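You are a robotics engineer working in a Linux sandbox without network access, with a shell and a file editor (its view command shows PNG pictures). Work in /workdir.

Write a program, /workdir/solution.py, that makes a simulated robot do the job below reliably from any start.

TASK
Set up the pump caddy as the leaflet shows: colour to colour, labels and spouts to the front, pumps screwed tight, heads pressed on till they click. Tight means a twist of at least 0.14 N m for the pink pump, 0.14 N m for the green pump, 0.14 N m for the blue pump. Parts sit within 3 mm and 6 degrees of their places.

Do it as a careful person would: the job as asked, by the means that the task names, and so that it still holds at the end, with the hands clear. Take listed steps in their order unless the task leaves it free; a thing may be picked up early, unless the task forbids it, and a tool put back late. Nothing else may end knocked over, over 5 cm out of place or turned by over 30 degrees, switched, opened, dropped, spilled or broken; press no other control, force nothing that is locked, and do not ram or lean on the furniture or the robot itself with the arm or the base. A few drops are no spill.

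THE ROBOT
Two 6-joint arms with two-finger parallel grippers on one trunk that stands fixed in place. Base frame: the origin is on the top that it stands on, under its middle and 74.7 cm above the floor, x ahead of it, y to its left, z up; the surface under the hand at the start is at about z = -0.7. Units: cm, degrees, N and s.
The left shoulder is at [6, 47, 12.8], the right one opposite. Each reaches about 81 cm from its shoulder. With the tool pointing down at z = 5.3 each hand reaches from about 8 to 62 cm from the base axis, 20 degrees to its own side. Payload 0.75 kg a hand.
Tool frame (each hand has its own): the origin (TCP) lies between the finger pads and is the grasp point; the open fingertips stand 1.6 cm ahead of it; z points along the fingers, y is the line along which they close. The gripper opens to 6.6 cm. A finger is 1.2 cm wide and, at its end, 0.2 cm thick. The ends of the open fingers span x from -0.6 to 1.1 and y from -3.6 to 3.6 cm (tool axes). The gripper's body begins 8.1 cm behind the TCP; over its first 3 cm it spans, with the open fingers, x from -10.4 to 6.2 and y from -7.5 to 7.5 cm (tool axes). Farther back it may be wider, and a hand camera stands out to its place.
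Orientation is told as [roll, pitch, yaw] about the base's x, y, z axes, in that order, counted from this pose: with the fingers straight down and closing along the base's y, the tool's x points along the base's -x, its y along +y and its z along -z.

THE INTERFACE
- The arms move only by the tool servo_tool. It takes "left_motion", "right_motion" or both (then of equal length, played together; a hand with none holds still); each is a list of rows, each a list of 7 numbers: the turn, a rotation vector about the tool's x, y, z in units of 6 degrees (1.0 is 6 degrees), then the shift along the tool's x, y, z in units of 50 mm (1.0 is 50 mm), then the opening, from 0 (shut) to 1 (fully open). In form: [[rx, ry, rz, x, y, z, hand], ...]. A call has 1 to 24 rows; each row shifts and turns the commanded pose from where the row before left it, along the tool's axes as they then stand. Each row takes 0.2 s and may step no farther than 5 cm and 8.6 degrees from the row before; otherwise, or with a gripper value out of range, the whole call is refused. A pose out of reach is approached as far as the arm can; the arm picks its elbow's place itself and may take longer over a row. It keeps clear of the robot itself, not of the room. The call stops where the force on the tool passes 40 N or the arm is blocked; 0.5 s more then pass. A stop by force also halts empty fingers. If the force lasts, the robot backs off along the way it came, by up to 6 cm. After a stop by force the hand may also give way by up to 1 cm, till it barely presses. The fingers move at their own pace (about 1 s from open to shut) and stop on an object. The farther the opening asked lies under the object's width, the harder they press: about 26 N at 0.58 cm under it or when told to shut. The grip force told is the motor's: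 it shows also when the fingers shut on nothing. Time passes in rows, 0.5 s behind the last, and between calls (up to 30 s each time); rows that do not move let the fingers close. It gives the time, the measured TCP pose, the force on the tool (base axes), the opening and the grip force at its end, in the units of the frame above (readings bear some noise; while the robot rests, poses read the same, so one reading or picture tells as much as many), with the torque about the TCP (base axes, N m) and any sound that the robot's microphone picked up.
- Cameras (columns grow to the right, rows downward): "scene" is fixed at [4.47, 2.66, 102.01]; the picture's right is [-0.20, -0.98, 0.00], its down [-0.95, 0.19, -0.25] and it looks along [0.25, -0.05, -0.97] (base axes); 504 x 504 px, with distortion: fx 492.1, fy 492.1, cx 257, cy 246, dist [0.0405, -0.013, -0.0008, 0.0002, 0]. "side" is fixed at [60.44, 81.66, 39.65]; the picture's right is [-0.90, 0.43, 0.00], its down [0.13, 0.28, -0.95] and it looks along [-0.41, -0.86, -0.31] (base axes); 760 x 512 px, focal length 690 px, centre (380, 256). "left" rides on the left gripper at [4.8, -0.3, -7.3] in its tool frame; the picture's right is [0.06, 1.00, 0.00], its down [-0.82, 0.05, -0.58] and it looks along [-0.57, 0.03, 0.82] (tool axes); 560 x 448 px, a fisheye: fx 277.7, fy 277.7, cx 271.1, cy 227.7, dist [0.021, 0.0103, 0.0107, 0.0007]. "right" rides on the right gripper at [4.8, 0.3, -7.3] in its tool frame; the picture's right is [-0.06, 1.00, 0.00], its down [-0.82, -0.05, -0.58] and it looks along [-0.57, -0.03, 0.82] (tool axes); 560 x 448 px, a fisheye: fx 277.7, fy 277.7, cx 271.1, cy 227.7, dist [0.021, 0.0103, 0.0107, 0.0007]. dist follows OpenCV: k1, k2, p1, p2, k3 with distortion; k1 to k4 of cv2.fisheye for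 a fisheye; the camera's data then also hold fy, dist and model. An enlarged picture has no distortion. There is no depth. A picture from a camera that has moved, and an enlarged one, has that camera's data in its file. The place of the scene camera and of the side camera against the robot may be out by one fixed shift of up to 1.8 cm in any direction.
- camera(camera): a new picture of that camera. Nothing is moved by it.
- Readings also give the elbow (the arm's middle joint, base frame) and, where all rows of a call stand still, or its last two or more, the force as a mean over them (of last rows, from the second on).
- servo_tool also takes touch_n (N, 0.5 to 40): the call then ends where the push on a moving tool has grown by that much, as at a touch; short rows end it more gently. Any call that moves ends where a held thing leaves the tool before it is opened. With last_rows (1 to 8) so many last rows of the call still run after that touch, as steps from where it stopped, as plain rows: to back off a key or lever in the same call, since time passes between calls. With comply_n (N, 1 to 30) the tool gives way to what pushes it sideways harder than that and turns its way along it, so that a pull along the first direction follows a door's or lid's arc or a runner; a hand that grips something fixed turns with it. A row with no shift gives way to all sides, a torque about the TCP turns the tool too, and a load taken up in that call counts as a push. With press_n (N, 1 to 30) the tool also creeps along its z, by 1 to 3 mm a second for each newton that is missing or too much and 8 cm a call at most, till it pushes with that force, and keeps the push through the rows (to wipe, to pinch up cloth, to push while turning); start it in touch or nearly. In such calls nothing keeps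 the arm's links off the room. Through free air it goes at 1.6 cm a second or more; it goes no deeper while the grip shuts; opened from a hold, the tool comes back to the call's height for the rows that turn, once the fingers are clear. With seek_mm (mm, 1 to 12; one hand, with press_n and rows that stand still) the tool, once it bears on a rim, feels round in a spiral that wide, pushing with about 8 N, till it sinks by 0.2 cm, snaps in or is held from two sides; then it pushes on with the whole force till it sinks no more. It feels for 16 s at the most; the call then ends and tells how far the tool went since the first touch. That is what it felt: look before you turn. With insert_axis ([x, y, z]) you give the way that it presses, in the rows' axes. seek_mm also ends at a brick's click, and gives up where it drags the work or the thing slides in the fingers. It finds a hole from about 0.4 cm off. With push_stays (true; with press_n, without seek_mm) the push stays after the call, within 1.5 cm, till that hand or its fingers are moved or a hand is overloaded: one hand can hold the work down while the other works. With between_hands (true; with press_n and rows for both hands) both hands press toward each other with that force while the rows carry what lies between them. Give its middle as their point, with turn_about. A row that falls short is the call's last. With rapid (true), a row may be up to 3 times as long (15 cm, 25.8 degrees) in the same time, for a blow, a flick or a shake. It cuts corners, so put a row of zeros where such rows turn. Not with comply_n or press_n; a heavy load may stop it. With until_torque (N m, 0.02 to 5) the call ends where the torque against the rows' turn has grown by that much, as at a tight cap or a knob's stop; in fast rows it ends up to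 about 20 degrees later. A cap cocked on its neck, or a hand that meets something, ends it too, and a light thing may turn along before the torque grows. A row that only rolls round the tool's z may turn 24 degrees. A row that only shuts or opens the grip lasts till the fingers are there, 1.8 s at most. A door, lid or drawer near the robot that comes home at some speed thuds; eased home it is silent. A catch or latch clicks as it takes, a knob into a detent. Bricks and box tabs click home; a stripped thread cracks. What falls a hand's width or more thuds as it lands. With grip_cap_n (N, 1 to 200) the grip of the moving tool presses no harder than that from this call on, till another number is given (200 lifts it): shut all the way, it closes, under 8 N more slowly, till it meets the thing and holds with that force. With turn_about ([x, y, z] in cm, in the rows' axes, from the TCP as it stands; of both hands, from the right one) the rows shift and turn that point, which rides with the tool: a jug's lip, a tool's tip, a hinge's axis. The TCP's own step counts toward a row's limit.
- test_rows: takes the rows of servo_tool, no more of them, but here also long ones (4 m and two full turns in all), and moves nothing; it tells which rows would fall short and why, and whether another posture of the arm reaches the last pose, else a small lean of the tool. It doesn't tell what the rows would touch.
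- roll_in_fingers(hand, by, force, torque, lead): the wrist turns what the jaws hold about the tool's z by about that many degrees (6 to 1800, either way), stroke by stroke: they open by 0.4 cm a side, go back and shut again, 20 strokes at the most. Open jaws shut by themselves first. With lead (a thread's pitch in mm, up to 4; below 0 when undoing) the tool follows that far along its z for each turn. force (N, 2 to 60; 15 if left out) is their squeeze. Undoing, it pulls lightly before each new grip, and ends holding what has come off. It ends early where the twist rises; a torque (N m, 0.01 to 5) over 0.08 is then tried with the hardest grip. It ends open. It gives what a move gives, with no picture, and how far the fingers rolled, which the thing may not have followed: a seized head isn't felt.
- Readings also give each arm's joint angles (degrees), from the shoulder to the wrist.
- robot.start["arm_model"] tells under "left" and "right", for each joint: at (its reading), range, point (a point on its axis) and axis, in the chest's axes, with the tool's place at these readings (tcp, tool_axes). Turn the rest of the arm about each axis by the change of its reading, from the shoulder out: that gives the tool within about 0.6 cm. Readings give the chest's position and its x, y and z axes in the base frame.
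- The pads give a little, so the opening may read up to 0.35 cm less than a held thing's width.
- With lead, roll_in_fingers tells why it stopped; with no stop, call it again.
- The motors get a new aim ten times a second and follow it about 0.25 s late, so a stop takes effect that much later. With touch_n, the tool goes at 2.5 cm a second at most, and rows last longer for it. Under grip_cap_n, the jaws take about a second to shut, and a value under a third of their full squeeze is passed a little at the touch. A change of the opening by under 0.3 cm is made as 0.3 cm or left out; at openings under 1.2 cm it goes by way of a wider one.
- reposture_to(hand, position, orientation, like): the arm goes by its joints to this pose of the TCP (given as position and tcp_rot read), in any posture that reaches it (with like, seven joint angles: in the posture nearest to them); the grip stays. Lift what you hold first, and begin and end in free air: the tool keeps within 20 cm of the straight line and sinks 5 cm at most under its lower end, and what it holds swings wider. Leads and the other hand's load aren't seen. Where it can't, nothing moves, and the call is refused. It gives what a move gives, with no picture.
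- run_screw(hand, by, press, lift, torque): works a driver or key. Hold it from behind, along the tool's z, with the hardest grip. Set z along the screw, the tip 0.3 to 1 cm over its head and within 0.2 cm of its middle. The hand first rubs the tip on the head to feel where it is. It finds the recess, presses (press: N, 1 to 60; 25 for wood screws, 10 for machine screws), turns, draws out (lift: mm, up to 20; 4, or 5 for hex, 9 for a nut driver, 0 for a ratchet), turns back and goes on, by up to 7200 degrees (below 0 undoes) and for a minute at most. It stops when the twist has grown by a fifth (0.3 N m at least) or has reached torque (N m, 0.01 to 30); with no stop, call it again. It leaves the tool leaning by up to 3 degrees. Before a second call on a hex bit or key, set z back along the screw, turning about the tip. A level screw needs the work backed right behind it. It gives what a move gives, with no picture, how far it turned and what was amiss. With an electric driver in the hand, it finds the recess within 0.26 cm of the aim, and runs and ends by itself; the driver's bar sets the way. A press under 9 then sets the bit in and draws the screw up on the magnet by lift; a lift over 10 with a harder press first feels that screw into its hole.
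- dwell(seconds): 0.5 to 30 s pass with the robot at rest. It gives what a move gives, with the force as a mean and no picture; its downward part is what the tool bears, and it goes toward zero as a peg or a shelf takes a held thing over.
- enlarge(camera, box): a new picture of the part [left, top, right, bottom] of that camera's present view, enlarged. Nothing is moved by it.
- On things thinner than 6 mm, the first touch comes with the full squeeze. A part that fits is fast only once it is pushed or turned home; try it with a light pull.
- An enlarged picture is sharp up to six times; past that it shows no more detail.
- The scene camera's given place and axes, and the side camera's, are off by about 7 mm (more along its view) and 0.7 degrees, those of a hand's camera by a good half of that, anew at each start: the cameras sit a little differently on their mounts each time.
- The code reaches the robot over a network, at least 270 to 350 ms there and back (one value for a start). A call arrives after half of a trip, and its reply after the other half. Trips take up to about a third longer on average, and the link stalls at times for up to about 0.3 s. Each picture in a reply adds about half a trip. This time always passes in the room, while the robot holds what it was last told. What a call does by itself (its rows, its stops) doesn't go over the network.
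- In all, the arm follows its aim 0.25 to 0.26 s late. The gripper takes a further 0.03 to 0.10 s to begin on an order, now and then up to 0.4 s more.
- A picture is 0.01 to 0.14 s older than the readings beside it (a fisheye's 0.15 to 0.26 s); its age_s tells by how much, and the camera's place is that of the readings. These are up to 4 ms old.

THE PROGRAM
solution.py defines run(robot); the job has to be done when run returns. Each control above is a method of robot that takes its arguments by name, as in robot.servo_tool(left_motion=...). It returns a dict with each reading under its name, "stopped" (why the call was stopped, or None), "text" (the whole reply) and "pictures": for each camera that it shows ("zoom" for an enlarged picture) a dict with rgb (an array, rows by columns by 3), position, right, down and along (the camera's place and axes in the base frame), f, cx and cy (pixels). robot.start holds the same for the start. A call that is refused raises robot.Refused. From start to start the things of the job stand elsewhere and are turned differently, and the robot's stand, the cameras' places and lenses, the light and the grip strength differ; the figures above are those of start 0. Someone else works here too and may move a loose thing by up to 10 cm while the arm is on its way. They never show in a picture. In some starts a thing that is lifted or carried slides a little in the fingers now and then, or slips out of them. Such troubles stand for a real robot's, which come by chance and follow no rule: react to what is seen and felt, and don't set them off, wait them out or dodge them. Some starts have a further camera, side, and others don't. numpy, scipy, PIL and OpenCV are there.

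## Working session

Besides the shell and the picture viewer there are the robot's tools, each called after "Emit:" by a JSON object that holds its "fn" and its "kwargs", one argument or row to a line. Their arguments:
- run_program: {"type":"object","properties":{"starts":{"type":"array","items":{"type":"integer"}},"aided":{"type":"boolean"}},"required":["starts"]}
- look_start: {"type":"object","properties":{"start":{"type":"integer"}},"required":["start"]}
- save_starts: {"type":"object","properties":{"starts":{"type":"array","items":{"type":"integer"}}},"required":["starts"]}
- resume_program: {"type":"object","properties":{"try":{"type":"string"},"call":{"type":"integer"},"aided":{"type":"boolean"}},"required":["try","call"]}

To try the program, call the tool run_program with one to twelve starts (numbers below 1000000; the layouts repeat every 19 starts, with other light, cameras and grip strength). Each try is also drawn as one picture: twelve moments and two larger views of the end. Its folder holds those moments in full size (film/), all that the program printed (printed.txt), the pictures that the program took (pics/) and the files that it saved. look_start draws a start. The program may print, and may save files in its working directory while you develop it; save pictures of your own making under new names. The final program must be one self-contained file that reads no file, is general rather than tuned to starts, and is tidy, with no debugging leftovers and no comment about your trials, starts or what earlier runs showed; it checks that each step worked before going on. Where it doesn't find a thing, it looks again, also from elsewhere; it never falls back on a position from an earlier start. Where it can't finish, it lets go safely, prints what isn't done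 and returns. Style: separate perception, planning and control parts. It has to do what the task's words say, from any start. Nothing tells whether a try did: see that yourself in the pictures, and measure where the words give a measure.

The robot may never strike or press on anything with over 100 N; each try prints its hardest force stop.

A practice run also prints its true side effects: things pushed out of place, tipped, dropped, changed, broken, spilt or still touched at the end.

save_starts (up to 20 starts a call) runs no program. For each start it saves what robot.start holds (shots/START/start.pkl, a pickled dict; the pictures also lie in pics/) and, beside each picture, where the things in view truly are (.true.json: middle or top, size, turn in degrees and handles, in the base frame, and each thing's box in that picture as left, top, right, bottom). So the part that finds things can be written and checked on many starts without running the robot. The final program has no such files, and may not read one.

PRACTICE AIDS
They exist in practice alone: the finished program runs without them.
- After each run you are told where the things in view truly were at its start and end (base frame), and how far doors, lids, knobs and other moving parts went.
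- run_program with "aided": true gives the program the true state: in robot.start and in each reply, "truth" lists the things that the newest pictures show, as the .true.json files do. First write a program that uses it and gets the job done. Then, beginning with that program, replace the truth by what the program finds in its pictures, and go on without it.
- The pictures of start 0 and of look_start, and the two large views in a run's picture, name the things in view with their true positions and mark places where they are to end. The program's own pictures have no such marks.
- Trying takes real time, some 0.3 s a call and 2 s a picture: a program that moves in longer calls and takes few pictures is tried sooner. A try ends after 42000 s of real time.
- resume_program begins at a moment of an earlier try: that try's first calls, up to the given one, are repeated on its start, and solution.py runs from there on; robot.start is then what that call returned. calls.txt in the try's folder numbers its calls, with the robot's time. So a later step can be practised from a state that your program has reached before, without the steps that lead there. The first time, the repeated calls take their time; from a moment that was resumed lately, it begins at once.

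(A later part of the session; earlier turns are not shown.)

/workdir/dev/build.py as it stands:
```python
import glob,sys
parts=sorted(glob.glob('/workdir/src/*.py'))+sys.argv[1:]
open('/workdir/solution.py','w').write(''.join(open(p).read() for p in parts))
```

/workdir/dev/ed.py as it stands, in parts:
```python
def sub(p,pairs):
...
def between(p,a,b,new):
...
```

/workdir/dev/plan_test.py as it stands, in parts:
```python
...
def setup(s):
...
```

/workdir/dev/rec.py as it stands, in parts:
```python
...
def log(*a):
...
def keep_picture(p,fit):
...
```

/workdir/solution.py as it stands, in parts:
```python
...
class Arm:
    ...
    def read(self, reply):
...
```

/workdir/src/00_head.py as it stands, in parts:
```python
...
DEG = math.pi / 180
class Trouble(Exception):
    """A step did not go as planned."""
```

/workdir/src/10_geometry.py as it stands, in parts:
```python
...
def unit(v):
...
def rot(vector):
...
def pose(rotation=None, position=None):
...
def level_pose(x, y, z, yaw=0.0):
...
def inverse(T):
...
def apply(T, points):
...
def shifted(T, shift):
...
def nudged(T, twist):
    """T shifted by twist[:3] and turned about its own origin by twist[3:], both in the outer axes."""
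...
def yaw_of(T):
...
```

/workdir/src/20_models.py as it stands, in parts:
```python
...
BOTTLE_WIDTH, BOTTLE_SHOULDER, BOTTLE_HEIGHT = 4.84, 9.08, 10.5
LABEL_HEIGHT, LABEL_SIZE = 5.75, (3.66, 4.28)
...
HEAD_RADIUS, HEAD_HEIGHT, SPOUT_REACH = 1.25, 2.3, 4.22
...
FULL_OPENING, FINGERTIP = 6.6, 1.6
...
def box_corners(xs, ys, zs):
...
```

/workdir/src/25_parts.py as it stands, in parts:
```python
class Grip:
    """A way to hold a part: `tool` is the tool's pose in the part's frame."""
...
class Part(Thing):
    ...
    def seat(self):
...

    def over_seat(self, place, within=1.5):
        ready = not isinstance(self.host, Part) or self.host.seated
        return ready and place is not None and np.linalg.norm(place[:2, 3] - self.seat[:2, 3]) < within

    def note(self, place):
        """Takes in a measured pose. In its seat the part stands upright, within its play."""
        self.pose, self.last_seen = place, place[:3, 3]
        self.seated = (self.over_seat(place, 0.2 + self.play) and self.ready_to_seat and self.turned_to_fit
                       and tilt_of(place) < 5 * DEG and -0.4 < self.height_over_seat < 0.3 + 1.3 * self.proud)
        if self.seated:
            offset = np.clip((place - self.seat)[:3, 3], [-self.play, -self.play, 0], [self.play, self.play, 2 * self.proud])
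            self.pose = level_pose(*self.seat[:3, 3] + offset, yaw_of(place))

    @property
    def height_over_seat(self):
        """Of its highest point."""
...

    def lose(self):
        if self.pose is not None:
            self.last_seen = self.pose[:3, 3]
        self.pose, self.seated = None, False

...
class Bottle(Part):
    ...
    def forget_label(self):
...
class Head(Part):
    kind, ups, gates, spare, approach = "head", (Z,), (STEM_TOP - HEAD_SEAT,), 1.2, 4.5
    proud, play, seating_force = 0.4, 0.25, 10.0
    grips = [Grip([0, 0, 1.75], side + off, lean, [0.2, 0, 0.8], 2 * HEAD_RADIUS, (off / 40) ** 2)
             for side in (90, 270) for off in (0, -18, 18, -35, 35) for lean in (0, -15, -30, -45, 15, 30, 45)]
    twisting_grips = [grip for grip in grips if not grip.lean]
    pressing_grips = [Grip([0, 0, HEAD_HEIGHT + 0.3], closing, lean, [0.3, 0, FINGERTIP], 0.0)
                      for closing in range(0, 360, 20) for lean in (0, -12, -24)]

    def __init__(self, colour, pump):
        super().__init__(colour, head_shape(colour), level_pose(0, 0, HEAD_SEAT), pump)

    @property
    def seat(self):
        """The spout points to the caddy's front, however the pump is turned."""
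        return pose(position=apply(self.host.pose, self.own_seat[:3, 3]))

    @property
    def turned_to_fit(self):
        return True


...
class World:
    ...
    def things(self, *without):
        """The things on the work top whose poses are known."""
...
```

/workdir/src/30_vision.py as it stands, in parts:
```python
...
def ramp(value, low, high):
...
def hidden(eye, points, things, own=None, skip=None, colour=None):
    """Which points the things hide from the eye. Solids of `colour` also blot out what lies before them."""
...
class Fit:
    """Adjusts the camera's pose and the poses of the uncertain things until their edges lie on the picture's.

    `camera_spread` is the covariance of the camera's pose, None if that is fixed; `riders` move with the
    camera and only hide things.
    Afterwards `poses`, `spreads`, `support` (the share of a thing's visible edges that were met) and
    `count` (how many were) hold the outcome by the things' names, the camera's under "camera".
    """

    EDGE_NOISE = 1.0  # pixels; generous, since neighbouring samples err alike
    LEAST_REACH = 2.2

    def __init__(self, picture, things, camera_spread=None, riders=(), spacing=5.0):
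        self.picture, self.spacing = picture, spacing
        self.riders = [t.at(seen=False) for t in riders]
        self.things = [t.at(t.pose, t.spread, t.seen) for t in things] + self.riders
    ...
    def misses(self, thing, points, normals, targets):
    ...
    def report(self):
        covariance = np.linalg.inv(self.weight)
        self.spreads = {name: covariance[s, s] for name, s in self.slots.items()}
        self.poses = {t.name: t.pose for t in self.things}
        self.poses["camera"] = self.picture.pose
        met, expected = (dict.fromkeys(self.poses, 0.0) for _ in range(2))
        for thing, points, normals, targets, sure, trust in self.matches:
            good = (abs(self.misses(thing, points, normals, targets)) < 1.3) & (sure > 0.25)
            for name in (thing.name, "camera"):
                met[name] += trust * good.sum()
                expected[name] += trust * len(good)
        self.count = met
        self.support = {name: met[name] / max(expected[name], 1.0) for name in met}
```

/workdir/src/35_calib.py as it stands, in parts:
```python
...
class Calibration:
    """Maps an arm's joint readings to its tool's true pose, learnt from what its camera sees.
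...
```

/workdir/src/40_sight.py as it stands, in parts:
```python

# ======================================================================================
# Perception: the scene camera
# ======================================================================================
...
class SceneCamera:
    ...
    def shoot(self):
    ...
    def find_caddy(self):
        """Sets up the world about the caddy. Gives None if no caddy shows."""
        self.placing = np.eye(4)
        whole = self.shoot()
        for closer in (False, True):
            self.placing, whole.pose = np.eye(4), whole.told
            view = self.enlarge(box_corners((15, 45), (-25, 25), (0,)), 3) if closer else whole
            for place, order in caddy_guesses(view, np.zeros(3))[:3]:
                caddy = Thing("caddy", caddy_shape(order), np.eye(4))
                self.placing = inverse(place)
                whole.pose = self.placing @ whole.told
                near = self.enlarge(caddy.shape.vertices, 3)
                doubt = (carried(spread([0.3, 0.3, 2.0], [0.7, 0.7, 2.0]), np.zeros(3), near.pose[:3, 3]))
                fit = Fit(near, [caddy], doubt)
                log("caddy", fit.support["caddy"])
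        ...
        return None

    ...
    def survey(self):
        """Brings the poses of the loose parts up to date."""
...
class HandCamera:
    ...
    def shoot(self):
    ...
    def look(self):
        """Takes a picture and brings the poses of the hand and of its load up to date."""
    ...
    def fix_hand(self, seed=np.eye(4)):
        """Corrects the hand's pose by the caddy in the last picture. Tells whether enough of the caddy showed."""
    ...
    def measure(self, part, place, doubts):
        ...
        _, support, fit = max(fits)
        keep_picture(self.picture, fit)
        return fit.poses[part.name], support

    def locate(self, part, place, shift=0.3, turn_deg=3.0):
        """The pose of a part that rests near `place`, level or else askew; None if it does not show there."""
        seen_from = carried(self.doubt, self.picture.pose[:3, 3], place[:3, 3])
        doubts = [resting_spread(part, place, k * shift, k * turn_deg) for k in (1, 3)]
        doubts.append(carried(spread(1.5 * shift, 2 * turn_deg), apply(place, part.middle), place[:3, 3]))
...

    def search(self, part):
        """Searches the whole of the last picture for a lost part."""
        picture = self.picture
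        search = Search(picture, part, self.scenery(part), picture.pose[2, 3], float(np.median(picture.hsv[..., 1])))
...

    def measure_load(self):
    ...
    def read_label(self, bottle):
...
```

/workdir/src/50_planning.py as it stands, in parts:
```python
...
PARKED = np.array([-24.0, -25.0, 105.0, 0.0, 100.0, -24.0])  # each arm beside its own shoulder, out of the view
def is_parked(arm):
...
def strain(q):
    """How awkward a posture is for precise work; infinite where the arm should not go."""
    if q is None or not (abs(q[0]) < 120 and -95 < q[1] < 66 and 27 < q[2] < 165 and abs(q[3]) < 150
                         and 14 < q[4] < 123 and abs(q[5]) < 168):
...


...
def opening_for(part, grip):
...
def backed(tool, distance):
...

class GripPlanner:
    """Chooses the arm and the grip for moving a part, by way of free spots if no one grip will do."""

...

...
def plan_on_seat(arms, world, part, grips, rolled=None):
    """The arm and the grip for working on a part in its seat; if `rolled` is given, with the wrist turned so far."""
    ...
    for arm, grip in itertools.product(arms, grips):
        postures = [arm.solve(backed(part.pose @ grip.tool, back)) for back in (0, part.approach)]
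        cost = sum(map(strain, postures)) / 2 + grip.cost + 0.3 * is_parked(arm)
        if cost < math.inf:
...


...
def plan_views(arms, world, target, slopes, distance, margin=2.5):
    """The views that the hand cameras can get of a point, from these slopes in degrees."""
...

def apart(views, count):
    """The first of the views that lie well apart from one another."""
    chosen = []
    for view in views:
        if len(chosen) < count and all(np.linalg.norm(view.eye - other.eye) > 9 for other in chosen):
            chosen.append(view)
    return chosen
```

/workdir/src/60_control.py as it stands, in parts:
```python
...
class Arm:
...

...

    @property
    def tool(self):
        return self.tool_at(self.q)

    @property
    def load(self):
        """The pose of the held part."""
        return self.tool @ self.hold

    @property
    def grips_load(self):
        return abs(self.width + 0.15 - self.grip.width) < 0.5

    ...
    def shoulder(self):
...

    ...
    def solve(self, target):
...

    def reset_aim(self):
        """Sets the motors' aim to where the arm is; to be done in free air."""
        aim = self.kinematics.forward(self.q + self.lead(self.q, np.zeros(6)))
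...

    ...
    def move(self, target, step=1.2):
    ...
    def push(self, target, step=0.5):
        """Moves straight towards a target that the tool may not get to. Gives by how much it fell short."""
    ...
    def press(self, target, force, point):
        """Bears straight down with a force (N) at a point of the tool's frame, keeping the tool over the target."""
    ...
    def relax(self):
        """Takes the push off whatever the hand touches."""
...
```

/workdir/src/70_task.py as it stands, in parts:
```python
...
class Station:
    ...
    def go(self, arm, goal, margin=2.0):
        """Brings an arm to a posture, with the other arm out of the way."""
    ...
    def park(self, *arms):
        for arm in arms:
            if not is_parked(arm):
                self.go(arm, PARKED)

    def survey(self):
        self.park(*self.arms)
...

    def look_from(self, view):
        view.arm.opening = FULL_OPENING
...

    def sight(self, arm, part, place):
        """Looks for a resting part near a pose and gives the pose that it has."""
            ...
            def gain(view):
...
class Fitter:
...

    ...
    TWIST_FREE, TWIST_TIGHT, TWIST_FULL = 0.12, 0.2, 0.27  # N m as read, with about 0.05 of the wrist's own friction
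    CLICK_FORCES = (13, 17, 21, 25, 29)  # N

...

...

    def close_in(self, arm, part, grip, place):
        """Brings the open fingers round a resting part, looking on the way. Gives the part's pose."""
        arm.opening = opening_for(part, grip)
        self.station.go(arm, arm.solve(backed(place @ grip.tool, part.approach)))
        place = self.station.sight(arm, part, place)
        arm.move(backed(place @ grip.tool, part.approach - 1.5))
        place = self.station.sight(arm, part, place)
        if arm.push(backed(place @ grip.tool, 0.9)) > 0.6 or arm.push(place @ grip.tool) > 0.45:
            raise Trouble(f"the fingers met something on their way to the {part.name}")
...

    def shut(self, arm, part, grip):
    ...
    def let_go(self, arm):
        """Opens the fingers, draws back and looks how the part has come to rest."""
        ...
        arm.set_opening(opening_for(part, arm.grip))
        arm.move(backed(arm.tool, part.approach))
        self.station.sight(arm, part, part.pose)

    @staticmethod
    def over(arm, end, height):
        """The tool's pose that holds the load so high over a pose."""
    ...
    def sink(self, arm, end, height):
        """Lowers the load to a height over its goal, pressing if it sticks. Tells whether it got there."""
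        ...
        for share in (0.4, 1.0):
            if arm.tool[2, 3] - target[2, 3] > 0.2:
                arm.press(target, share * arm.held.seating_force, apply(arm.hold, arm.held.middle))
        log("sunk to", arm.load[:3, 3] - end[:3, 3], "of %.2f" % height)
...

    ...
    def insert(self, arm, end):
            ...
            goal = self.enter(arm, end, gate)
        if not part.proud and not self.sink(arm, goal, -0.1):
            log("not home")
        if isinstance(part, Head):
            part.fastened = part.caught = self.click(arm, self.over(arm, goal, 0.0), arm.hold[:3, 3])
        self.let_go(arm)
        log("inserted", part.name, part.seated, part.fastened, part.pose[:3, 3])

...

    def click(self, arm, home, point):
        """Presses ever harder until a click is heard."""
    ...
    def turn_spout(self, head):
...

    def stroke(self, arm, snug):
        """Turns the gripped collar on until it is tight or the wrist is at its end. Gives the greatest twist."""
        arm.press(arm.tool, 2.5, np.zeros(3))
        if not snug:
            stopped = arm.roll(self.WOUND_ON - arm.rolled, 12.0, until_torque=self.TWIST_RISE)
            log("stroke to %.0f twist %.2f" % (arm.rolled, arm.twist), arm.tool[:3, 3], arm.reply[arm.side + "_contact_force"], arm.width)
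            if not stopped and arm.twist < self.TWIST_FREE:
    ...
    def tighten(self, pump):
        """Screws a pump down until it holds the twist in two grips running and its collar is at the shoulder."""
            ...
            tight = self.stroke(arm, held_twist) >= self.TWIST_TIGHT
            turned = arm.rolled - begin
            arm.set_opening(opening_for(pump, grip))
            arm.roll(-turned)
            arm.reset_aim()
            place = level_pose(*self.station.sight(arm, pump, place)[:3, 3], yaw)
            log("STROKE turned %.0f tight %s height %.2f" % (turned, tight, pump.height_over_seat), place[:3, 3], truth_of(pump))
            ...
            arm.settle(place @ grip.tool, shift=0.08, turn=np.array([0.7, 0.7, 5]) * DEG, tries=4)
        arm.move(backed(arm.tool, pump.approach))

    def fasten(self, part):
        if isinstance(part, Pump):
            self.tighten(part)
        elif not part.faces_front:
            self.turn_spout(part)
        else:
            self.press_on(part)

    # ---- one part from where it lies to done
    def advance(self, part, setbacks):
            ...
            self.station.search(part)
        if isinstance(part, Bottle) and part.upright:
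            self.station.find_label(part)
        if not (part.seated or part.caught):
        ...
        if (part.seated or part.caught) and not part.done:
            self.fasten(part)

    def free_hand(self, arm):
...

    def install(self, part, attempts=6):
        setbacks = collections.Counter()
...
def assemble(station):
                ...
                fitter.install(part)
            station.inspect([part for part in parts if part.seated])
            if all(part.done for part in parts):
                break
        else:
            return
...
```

```bash
cd /workdir; mkdir -p bak; cp -r src bak/src_016; cd dev; cat > e1.py <<'E'
from ed import *
S='/workdir/src/'
sub(S+'30_vision.py',[
('''    Afterwards `poses`, `spreads`, `support` (the share of a thing's visible edges that were met) and
    `count` (how many were) hold the outcome by the things' names, the camera's under "camera".
''','''    Afterwards `poses`, `spreads`, `support` (the share of a thing's visible edge points that were met), `count`
    (how many were) and `met` (which) hold the outcome by the things' names, the camera's spread under "camera".
'''),
('''        self.poses["camera"] = self.picture.pose
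        met, expected = (dict.fromkeys(self.poses, 0.0) for _ in range(2))
        for thing, points, normals, targets, sure, trust in self.matches:
            good = (abs(self.misses(thing, points, normals, targets)) < 1.3) & (sure > 0.25)
            for name in (thing.name, "camera"):
                met[name] += trust * good.sum()
                expected[name] += trust * len(good)
        self.count = met
        self.support = {name: met[name] / max(expected[name], 1.0) for name in met}
''','''        self.count, expected = (dict.fromkeys(self.poses, 0.0) for _ in range(2))
        self.met = dict.fromkeys(self.poses, np.zeros((0, 3)))
        for thing, points, normals, targets, sure, trust in self.matches:
            good = (abs(self.misses(thing, points, normals, targets)) < 1.3) & (sure > 0.25)
            self.met[thing.name] = np.vstack([self.met[thing.name], points[good]])
            self.count[thing.name] += trust * good.sum()
            expected[thing.name] += trust * len(good)
        self.support = {name: count / max(expected[name], 1.0) for name, count in self.count.items()}
''')])
sub(S+'40_sight.py',[
('''        keep_picture(self.picture, fit)
        return fit.poses[part.name], support
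''','''        keep_picture(self.picture, fit)
        found = fit.poses[part.name]
        if not part.turn_told_by(fit.met[part.name]):
            log("turn not told")
            found = found @ pose(rot(Z * yaw_of(inverse(found) @ place)))
        return found, support
'''),
('''        self.shoot()
        if self.arm.held:
            self.measure_load()
        return self.fix_hand()
''','''        self.shoot()
        if self.arm.held:
            self.measure_load()
        self.fix_hand()
'''),
('''    def search(self, part):
        """Searches the whole of the last picture for a lost part."""
''','''    def sight(self, part, place):
        """Notes and gives the pose of a part that has to be near `place`."""
        found = self.locate(part, place)
        if found is None:
            part.lose()
            raise Trouble(f"the {part.name} is not where it was")
        part.note(found)
        return part.pose

    def search(self, part):
        """Searches the whole of the last picture for a lost part."""
''')])
sub(S+'25_parts.py',[
('''    def over_seat(self, place, within=1.5):
''','''    def turn_told_by(self, points):
        """Whether these points of its outline show how it is turned about its own axis."""
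        return True

    def shows_to(self, eye, others):
        """How well a camera there would see whether it sits right, from 0 to 1."""
        return 1.0

    def over_seat(self, place, within=1.5):
'''),
('''            self.pose = level_pose(*self.seat[:3, 3] + offset, yaw_of(place))
''','''            self.pose = level_pose(*self.seat[:3, 3] + offset, yaw_of(place))
        elif not self.over_seat(place):
            self.caught, self.fastened = False, not self.proud
'''),
('''    def lose(self):
        super().lose()
        self.forget_label()
''','''    def shows_to(self, eye, others):
        """Counts the sides that may bear the label."""
        normals = np.array([self.pose[:3, :3] @ rot(Z * k * math.pi / 2) @ -Y
                            for k in ([0] if self.label_known else np.flatnonzero(self.sides >= min(0, self.sides.max())))])
        points = apply(self.pose, LABEL_HEIGHT * Z) + normals * BOTTLE_WIDTH / 2
        return (ramp((unit(eye - points) * normals).sum(1), 0.3, 0.5) * ~hidden(eye, points, others)).sum()

    def lose(self):
        super().lose()
        self.forget_label()
'''),
('''    twisting_grips = [grip for grip in grips if not grip.lean]
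    pressing_grips = [Grip([0, 0, HEAD_HEIGHT + 0.3], closing, lean, [0.3, 0, FINGERTIP], 0.0)
                      for closing in range(0, 360, 20) for lean in (0, -12, -24)]
''','''    pressing_grips = [Grip([0, 0, 1.75], side + off, lean, [0.2, 0, 0.8], 2 * HEAD_RADIUS, cost + (off / 40) ** 2 + abs(lean) / 3)
                      for side, cost in ((90, 0.4), (270, 0.0)) for off in (0, -18, 18, -35, 35) for lean in (0, -8, 8, -15, 15)]
'''),
('''    @property
    def turned_to_fit(self):
        return True
''','''    @property
    def turned_to_fit(self):
        return True

    def turn_told_by(self, points):
        return (points[:, 1] < -2.0).sum() >= 7

    def shows_to(self, eye, others):
        """The spout does not stand out against a thing of its own colour."""
        spout = apply(self.pose, box_corners((-0.7, 0.7), (-2.5, -3.4, -SPOUT_REACH), (1.75,)))
        return 1.0 - hidden(eye, spout, others, colour=self.colour).mean()
''')])
sub(S+'50_planning.py',[
('''    if q is None or not (abs(q[0]) < 120 and -95 < q[1] < 66 and 27 < q[2] < 165''','''    if q is None or not (abs(q[0]) < 120 and -95 < q[1] < 66 and 25 < q[2] < 165'''),
('''class GripPlanner:
''','''def stand_off(arm, tool, distance):
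    """The tool drawn back along its fingers; near the end of the arm's reach also leant towards the shoulder."""
    axis = unit(np.cross(Z, arm.shoulder - tool[:3, 3]))
    for lean in (0, 2, 4, 6, 8):
        leant = nudged(backed(tool, distance), np.r_[0, 0, 0, axis * lean * DEG])
        q = arm.solve(leant)
        if q is not None and q[2] > 36:
            break
    return leant


class GripPlanner:
'''),
('''        postures = [arm.solve(backed(part.pose @ grip.tool, back)) for back in (0, part.approach)]
''','''        tool = part.pose @ grip.tool
        postures = [arm.solve(tool), arm.solve(stand_off(arm, tool, part.approach))]
'''),
('''def apart(views, count):
    """The first of the views that lie well apart from one another."""
    chosen = []
    for view in views:
        if len(chosen) < count and all(np.linalg.norm(view.eye - other.eye) > 9 for other in chosen):
            chosen.append(view)
    return chosen
''','''def best_view(views, gain, taken):
    """The view that gains most, away from those already taken; None if there is none worth taking."""
    gains = [(gain(view.eye), view) for view in views if all(np.linalg.norm(view.eye - other.eye) > 7 for other in taken)]
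    worth = [(gained - 0.3 * view.cost, view) for gained, view in gains if gained > 0.5]
    return max(worth, key=lambda option: option[0])[1] if worth else None
''')])
T=S+'70_task.py'
sub(T,[('''            if not is_parked(arm):
                self.go(arm, PARKED)
''','''            if not is_parked(arm):
                self.go(arm, PARKED)
                arm.forget_aim()  # a stop of the other arm changes this one's aim too
''')])
sub(S+'60_control.py',[('''    def reset_aim(self):
''','''    def forget_aim(self):
        self.aim_age = math.inf

    def reset_aim(self):
''')])
between(T,'    def look_from(self, view):','# ======================================================================================\n# The job: handling the parts','''    def look_round(self, target, slopes, distance, count, gain=lambda eye: 1.0):
        """Looks at a point from one place after another. Yields the camera that has looked."""
        taken = []
        while len(taken) < count:
            view = best_view(plan_views(self.arms, self.world, target, slopes, distance), gain, taken)
            if view is None:
                return
            taken.append(view)
            view.arm.opening = FULL_OPENING
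            self.go(view.arm, view.posture)
            yield self.look(view.arm)

    def search(self, part):
        """Looks for a lost part from above, and then with the hand cameras all over the work top."""
        self.survey()
        points = sorted(self.SEARCH_POINTS, key=lambda point: np.linalg.norm(point - part.last_seen[:2]))
        for point, count in [(part.last_seen[:2], 3)] + [(point, 1) for point in points]:
            for eye in self.look_round(np.r_[point, 4], (20, 45), 23, count) if part.pose is None else ():
                eye.search(part)
                if part.pose is not None:
                    break
        if part.pose is None:
            raise Trouble(f"the {part.name} is not to be found")

    def find_label(self, bottle):
        """Looks at the sides of a standing bottle until it is known which one bears the label."""
        for eye in self.look_round(apply(bottle.pose, LABEL_HEIGHT * Z), (40, 52, 64), 20, 5,
                                   lambda point: bottle.shows_to(point, self.world.things(bottle))):
            eye.sight(bottle, bottle.pose)
            eye.read_label(bottle)
            if bottle.label_known:
                return

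    def inspect(self, parts):
        """Looks at parts in the caddy; at those that do not show well or do not seem right, from elsewhere too."""
        doubted, unseen = list(parts), set(parts)

        def shown(part, point):
            return part.shows_to(point, self.world.things(part))

        middle = np.mean([apply(part.pose, part.middle) for part in parts], axis=0)
        for eye in self.look_round(middle, (28, 45), 22, 3, lambda point: sum(shown(part, point) for part in doubted)):
            for part in list(doubted):
                found = eye.locate(part, part.pose, 0.15, 1.5)
                if found is not None:
                    part.note(found)
                    unseen.discard(part)
                    if isinstance(part, Bottle):
                        eye.read_label(part)
                    if part.done and shown(part, eye.picture.pose[:3, 3]) > 0.5:
                        doubted.remove(part)
                log("inspect", part.name, found is not None, part.done, part in doubted, None if found is None else (found[:3, 3], "%.1f" % (yaw_of(found) / DEG)))
            if not doubted:
                break
        for part in unseen:
            part.lose()


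''')
sub(T,[
('''        arm.opening = opening_for(part, grip)
        self.station.go(arm, arm.solve(backed(place @ grip.tool, part.approach)))
        place = self.station.sight(arm, part, place)
        arm.move(backed(place @ grip.tool, part.approach - 1.5))
        place = self.station.sight(arm, part, place)
''','''        arm.opening = opening_for(part, grip)
        self.station.go(arm, arm.solve(stand_off(arm, place @ grip.tool, part.approach)))
        place = self.station.look(arm).sight(part, place)
        arm.move(stand_off(arm, place @ grip.tool, part.approach - 1.5))
        place = self.station.look(arm).sight(part, place)
'''),
('''        arm.move(backed(arm.tool, part.approach))
        self.station.sight(arm, part, part.pose)
''','''        arm.move(stand_off(arm, arm.tool, part.approach))
        self.station.look(arm).sight(part, part.pose)
'''),
('''            if arm.tool[2, 3] - target[2, 3] > 0.2:
''','''            if arm.tool[2, 3] - target[2, 3] > 0.15 + 0.15 * share:
'''),
('''        if not part.proud and not self.sink(arm, goal, -0.1):
            log("not home")
        if isinstance(part, Head):
            part.fastened = part.caught = self.click(arm, self.over(arm, goal, 0.0), arm.hold[:3, 3])
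''','''        if not part.proud:
            self.sink(arm, goal, -0.1)
        if isinstance(part, Head) and not arm.grip.lean:  # leaning, the wrist is too soft to press straight
            self.click(arm, goal)
'''),
('''    CLICK_FORCES = (13, 17, 21, 25, 29)  # N''','''    CLICK_FORCES = (14, 18, 22, 26, 30, 35)  # N'''),
('''        arm.press(arm.tool, 2.5, np.zeros(3))
        if not snug:
''','''        if not snug:
            arm.press(arm.tool, 2.5, np.zeros(3))
'''),
('''            turned = arm.rolled - begin
''','''            turned = arm.rolled - begin
            arm.relax()
'''),
('''*self.station.sight(arm, pump, place)[:3, 3]''','''*self.station.look(arm).sight(pump, place)[:3, 3]'''),
('''        arm.move(backed(arm.tool, pump.approach))

    def fasten(self, part):
        if isinstance(part, Pump):
            self.tighten(part)
        elif not part.faces_front:
            self.turn_spout(part)
        else:
            self.press_on(part)
''','''        arm.move(stand_off(arm, arm.tool, pump.approach))
'''),
('''            self.fasten(part)
''','''            (self.tighten if isinstance(part, Pump) else self.press_on)(part)
'''),
('''        if isinstance(part, Bottle) and part.upright:
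''','''        if isinstance(part, Bottle) and part.upright and not part.label_known:
'''),
])
between(T,'    def click(self, arm, home, point):','    def stroke(self, arm, snug):','''    def click(self, arm, end):
        """Presses the held head ever harder until it is heard to click."""
        head, home, arm.sounds = arm.held, self.over(arm, end, 0.0), ""
        for force in self.CLICK_FORCES:
            stopped = arm.press(home, force, arm.hold[:3, 3])
            head.fastened = head.caught = bool(re.search("snap|click", arm.sounds))
            if head.fastened or stopped or arm.tool[2, 3] < home[2, 3] - 0.45:
                return

    def press_on(self, head):
        """Grips a head on its stem from above, turns its spout to the front and presses it home."""
        arm, grip = plan_on_seat(self.arms, self.world, head, head.pressing_grips)
        place = self.close_in(arm, head, grip, head.pose)
        self.shut(arm, head, grip)
        arm.held, arm.hold = head, inverse(arm.tool) @ place
        arm.push(self.over(arm, head.seat, head.height_over_seat))
        if not head.fastened:
            self.click(arm, head.seat)
        self.let_go(arm)
        head.fastened = head.caught = head.fastened or head.seated and head.height_over_seat < 0.12

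''')
E
python3 e1.py; cat ed.py; grep -n '"camera"' ../src/*.py; grep -n "station.sight\|apart(\|look_from" ../src/*.py
```

```text
def sub(p,pairs):
    p='/workdir/'+p; s=open(p).read()
    for a,b in pairs:
        assert s.count(a)==1,(p,s.count(a),a)
        s=s.replace(a,b)
    open(p,'w').write(s)
def between(p,a,b,new):
    p='/workdir/'+p; s=open(p).read(); i=s.index(a); j=s.index(b,i+1) if b else len(s)
    open(p,'w').write(s[:i]+new+s[j:])
../src/30_vision.py:195:    `count` (how many were) hold the outcome by the things' names, the camera's under "camera".
../src/30_vision.py:205:        self.free = [("camera", picture, camera_spread)] if camera_spread is not None else []
../src/30_vision.py:236:        if "camera" in self.slots:
../src/30_vision.py:237:            J[:, self.slots["camera"]] = -np.c_[gradient, np.cross(world - self.picture.pose[:3, 3], gradient)]
../src/30_vision.py:269:        self.poses["camera"] = self.picture.pose
../src/30_vision.py:273:            for name in (thing.name, "camera"):
../src/40_sight.py:185:        self.doubt = fit.spreads["camera"]
../src/40_sight.py:201:            arm.calibration.add_mount_sighting(picture.pose, fit.spreads["camera"] + spread(0.03, 0.05))
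../src/50_planning.py:275:def apart(views, count):
../src/70_task.py:78:    def look_from(self, view):
../src/70_task.py:98:            for view in apart(sorted(views, key=lambda view: view.cost), count):
../src/70_task.py:100:                    self.look_from(view).search(part)
../src/70_task.py:132:        for view in apart(sorted(views, key=lambda view: view.cost + 4 * unit(view.eye - middle)[1]), 3):
../src/70_task.py:133:            eye, doubted = self.look_from(view), []
../src/70_task.py:169:        place = self.station.sight(arm, part, place)
../src/70_task.py:171:        place = self.station.sight(arm, part, place)
../src/70_task.py:199:        self.station.sight(arm, part, part.pose)
../src/70_task.py:292:        self.station.sight(arm, head, shifted(place, -Z * head.height_over_seat / 2))
../src/70_task.py:334:            place = level_pose(*self.station.sight(arm, pump, place)[:3, 3], yaw)Traceback (most recent call last):
  File "/workdir/dev/e1.py", line 3, in <module>
    sub(S+'30_vision.py',[
    ~~~^^^^^^^^^^^^^^^^^^^
    ('''    Afterwards `poses`, `spreads`, `support` (the share of a thing's visible edges that were met) and
    ^^^^^^^^^^^^^^^^^^^^^^^^^^^^^^^^^^^^^^^^^^^^^^^^^^^^^^^^^^^^^^^^^^^^^^^^^^^^^^^^^^^^^^^^^^^^^^^^^^^^^^^^^
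    ...<20 lines>...
            self.support = {name: count / max(expected[name], 1.0) for name, count in self.count.items()}
            ^^^^^^^^^^^^^^^^^^^^^^^^^^^^^^^^^^^^^^^^^^^^^^^^^^^^^^^^^^^^^^^^^^^^^^^^^^^^^^^^^^^^^^^^^^^^^
    ''')])
    ^^^^^^
  File "/workdir/dev/ed.py", line 2, in sub
    p='/workdir/'+p; s=open(p).read()
                       ~~~~^^^
FileNotFoundError: [Errno 2] No such file or directory: '/workdir//workdir/src/30_vision.py'
```

```bash
cd /workdir/dev; sed -i "s#S='/workdir/src/'#S='src/'#" e1.py; python3 e1.py; python3 - <<'E'
from ed import *
sub('src/70_task.py',[('''            station.inspect([part for part in parts if part.seated])
            if all(part.done for part in parts):
                break
''','''            if not all(part.done for part in parts):
                return
            station.inspect(parts)
            if all(part.done for part in parts):
                break
'''),('attempts=6','attempts=10')])
E
python3 plan_test.py 4 6 12; cat > t24.py <<'E'
from plan_test import *
for s in (4,6,12,14):
    W,arms=setup(s)
    for dz in (0,-1.0):
      for a in arms: a.calibration=Calibration(a.kinematics,shifted(W.base,[0,-0.7 if dz else 0,dz]),a.told_mount)
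      out=[]
      for p in W.parts:
        p.pose=shifted(p.seat,Z*p.proud); p.seated=True
        if p.proud:
            try:
                a,g=plan_on_seat(arms,W,p,p.twisting_grips,-150) if p.kind=='pump' else plan_on_seat(arms,W,p,p.pressing_grips)
                out.append('%s%d %.0f/%.0f'%(a.side[0],g.lean,a.solve(p.pose@g.tool)[2],a.solve(stand_off(a,p.pose@g.tool,p.approach))[2]))
            except Trouble: out.append('FAIL')
        p.pose=p.seat
      print(s,dz,out)
    for parts in W.steps:
        for b in W.bottles: b.label_known=True
        m=np.mean([apply(p.pose,p.middle) for p in parts],0); t=time.time()
        v=best_view(plan_views(arms,W,m,(28,45),22),lambda e:sum(p.shows_to(e,W.things(p)) for p in parts),[])
        print(parts[0].kind,v.arm.side,v.eye,'%.1f'%v.cost,np.array([p.shows_to(v.eye,W.things(p)) for p in parts]),'%.1fs'%(time.time()-t))
E
python3 t24.py
```

```text
4 tt:L-15/0.6 pb:L0/0.0 gb:L-15/0.3 bb:L15/1.0 pp:R-30/1.4 gp:R-15/0.6 bp:R0/0.2 ph:R-15/5.6>(0,15)L-15/1.0 gh:R-15/1.3 bh:R0/0.5 18s
6 tt:L0/0.1 pb:L0/0.0 gb:L0/0.2 bb:L0/0.3 pp:R-45/2.5 gp:R-30/1.3 bp:R-15/0.6 ph:R-30/6.0>(0,15)L0/0.2 gh:L-15/1.1 bh:R-15/1.7 18s
12 tt:R0/0.1 pb:L-15/0.2 gb:L-15/0.5 bb:L-30/2.4 pp:R-15/0.5 gp:R0/0.2 bp:R0/0.2 ph:R-15/1.3 gh:R0/0.9 bh:R0/0.4 4s
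4 0 ['l0 72/64', 'l0 45/40', 'r0 68/59', 'l0 69/60', 'l0 39/39', 'r0 64/55']
4 -1.0 ['l0 70/60', 'r0 33/38', 'r0 65/55', 'l0 66/56', 'l0 33/38', 'r0 61/50']
trough right [  5.16 -12.37  23.02] 0.6 [ 1.00] 0.0s
bottle right [  2.70 -12.67  21.61] 0.6 [ 1.00  1.00  1.00] 0.1s
pump right [11.92 -7.35 26.51] 0.6 [ 1.00  1.00  1.00] 0.0s
head left [-15.56   1.17  29.06] 0.6 [ 1.00  1.00  1.00] 0.1s
6 0 ['l0 90/83', 'l0 74/65', 'l0 49/40', 'l0 87/80', 'l0 70/62', 'l0 44/39']
6 -1.0 ['l0 88/80', 'l0 71/62', 'r0 38/38', 'l0 84/77', 'l0 67/58', 'l0 38/38']
trough left [ -5.16 -12.37  23.02] 0.6 [ 1.00] 0.0s
bottle left [ -2.70 -12.67  21.61] 0.6 [ 1.00  1.00  1.00] 0.1s
pump left [-7.91 -3.99 30.37] 0.6 [ 1.00  1.00  1.00] 0.0s
head left [-10.33   1.17  32.92] 0.6 [ 1.00  1.00  1.00] 0.1s
12 0 ['l0 49/40', 'r0 72/64', 'r0 91/84', 'l0 44/39', 'r0 69/60', 'r0 88/80']
12 -1.0 ['r0 38/38', 'r0 70/60', 'r0 89/81', 'l0 38/37', 'r0 66/56', 'r0 85/78']
trough right [  5.16 -12.37  23.02] 0.6 [ 1.00] 0.1s
bottle left [ -2.70 -12.67  21.61] 0.6 [ 1.00  1.00  1.00] 0.1s
pump right [ 9.71 -0.88 30.37] 0.6 [ 1.00  1.00  1.00] 0.0s
head right [ 10.33   1.17  32.92] 0.6 [ 1.00  1.00  1.00] 0.1s
14 0 ['l0 74/66', 'l0 49/40', 'r0 78/71', 'l0 71/62', 'r0 49/41', 'r0 75/67']
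14 -1.0 ['l0 71/62', 'r0 50/37', 'r0 76/67', 'l0 67/58', 'r0 45/40', 'r0 72/64']
trough left [ -5.16 -12.37  23.02] 0.6 [ 1.00] 0.0s
bottle left [ -2.70 -12.67  21.61] 0.6 [ 1.00  1.00  1.00] 0.1s
pump right [14.62 -2.67 26.51] 0.6 [ 1.00  1.00  1.00] 0.0s
head right [ 15.56   1.17  29.06] 0.6 [ 1.00  1.00  1.00] 0.1s
```

```bash
cd /workdir; python3 dev/build.py dev/rec.py; python3 -c "import ast;ast.parse(open('solution.py').read())"; df -h . | tail -1; du -sh runs
```

```text
/dev/vda        252G  2.7G   79G   4% /
1.2G	runs
```

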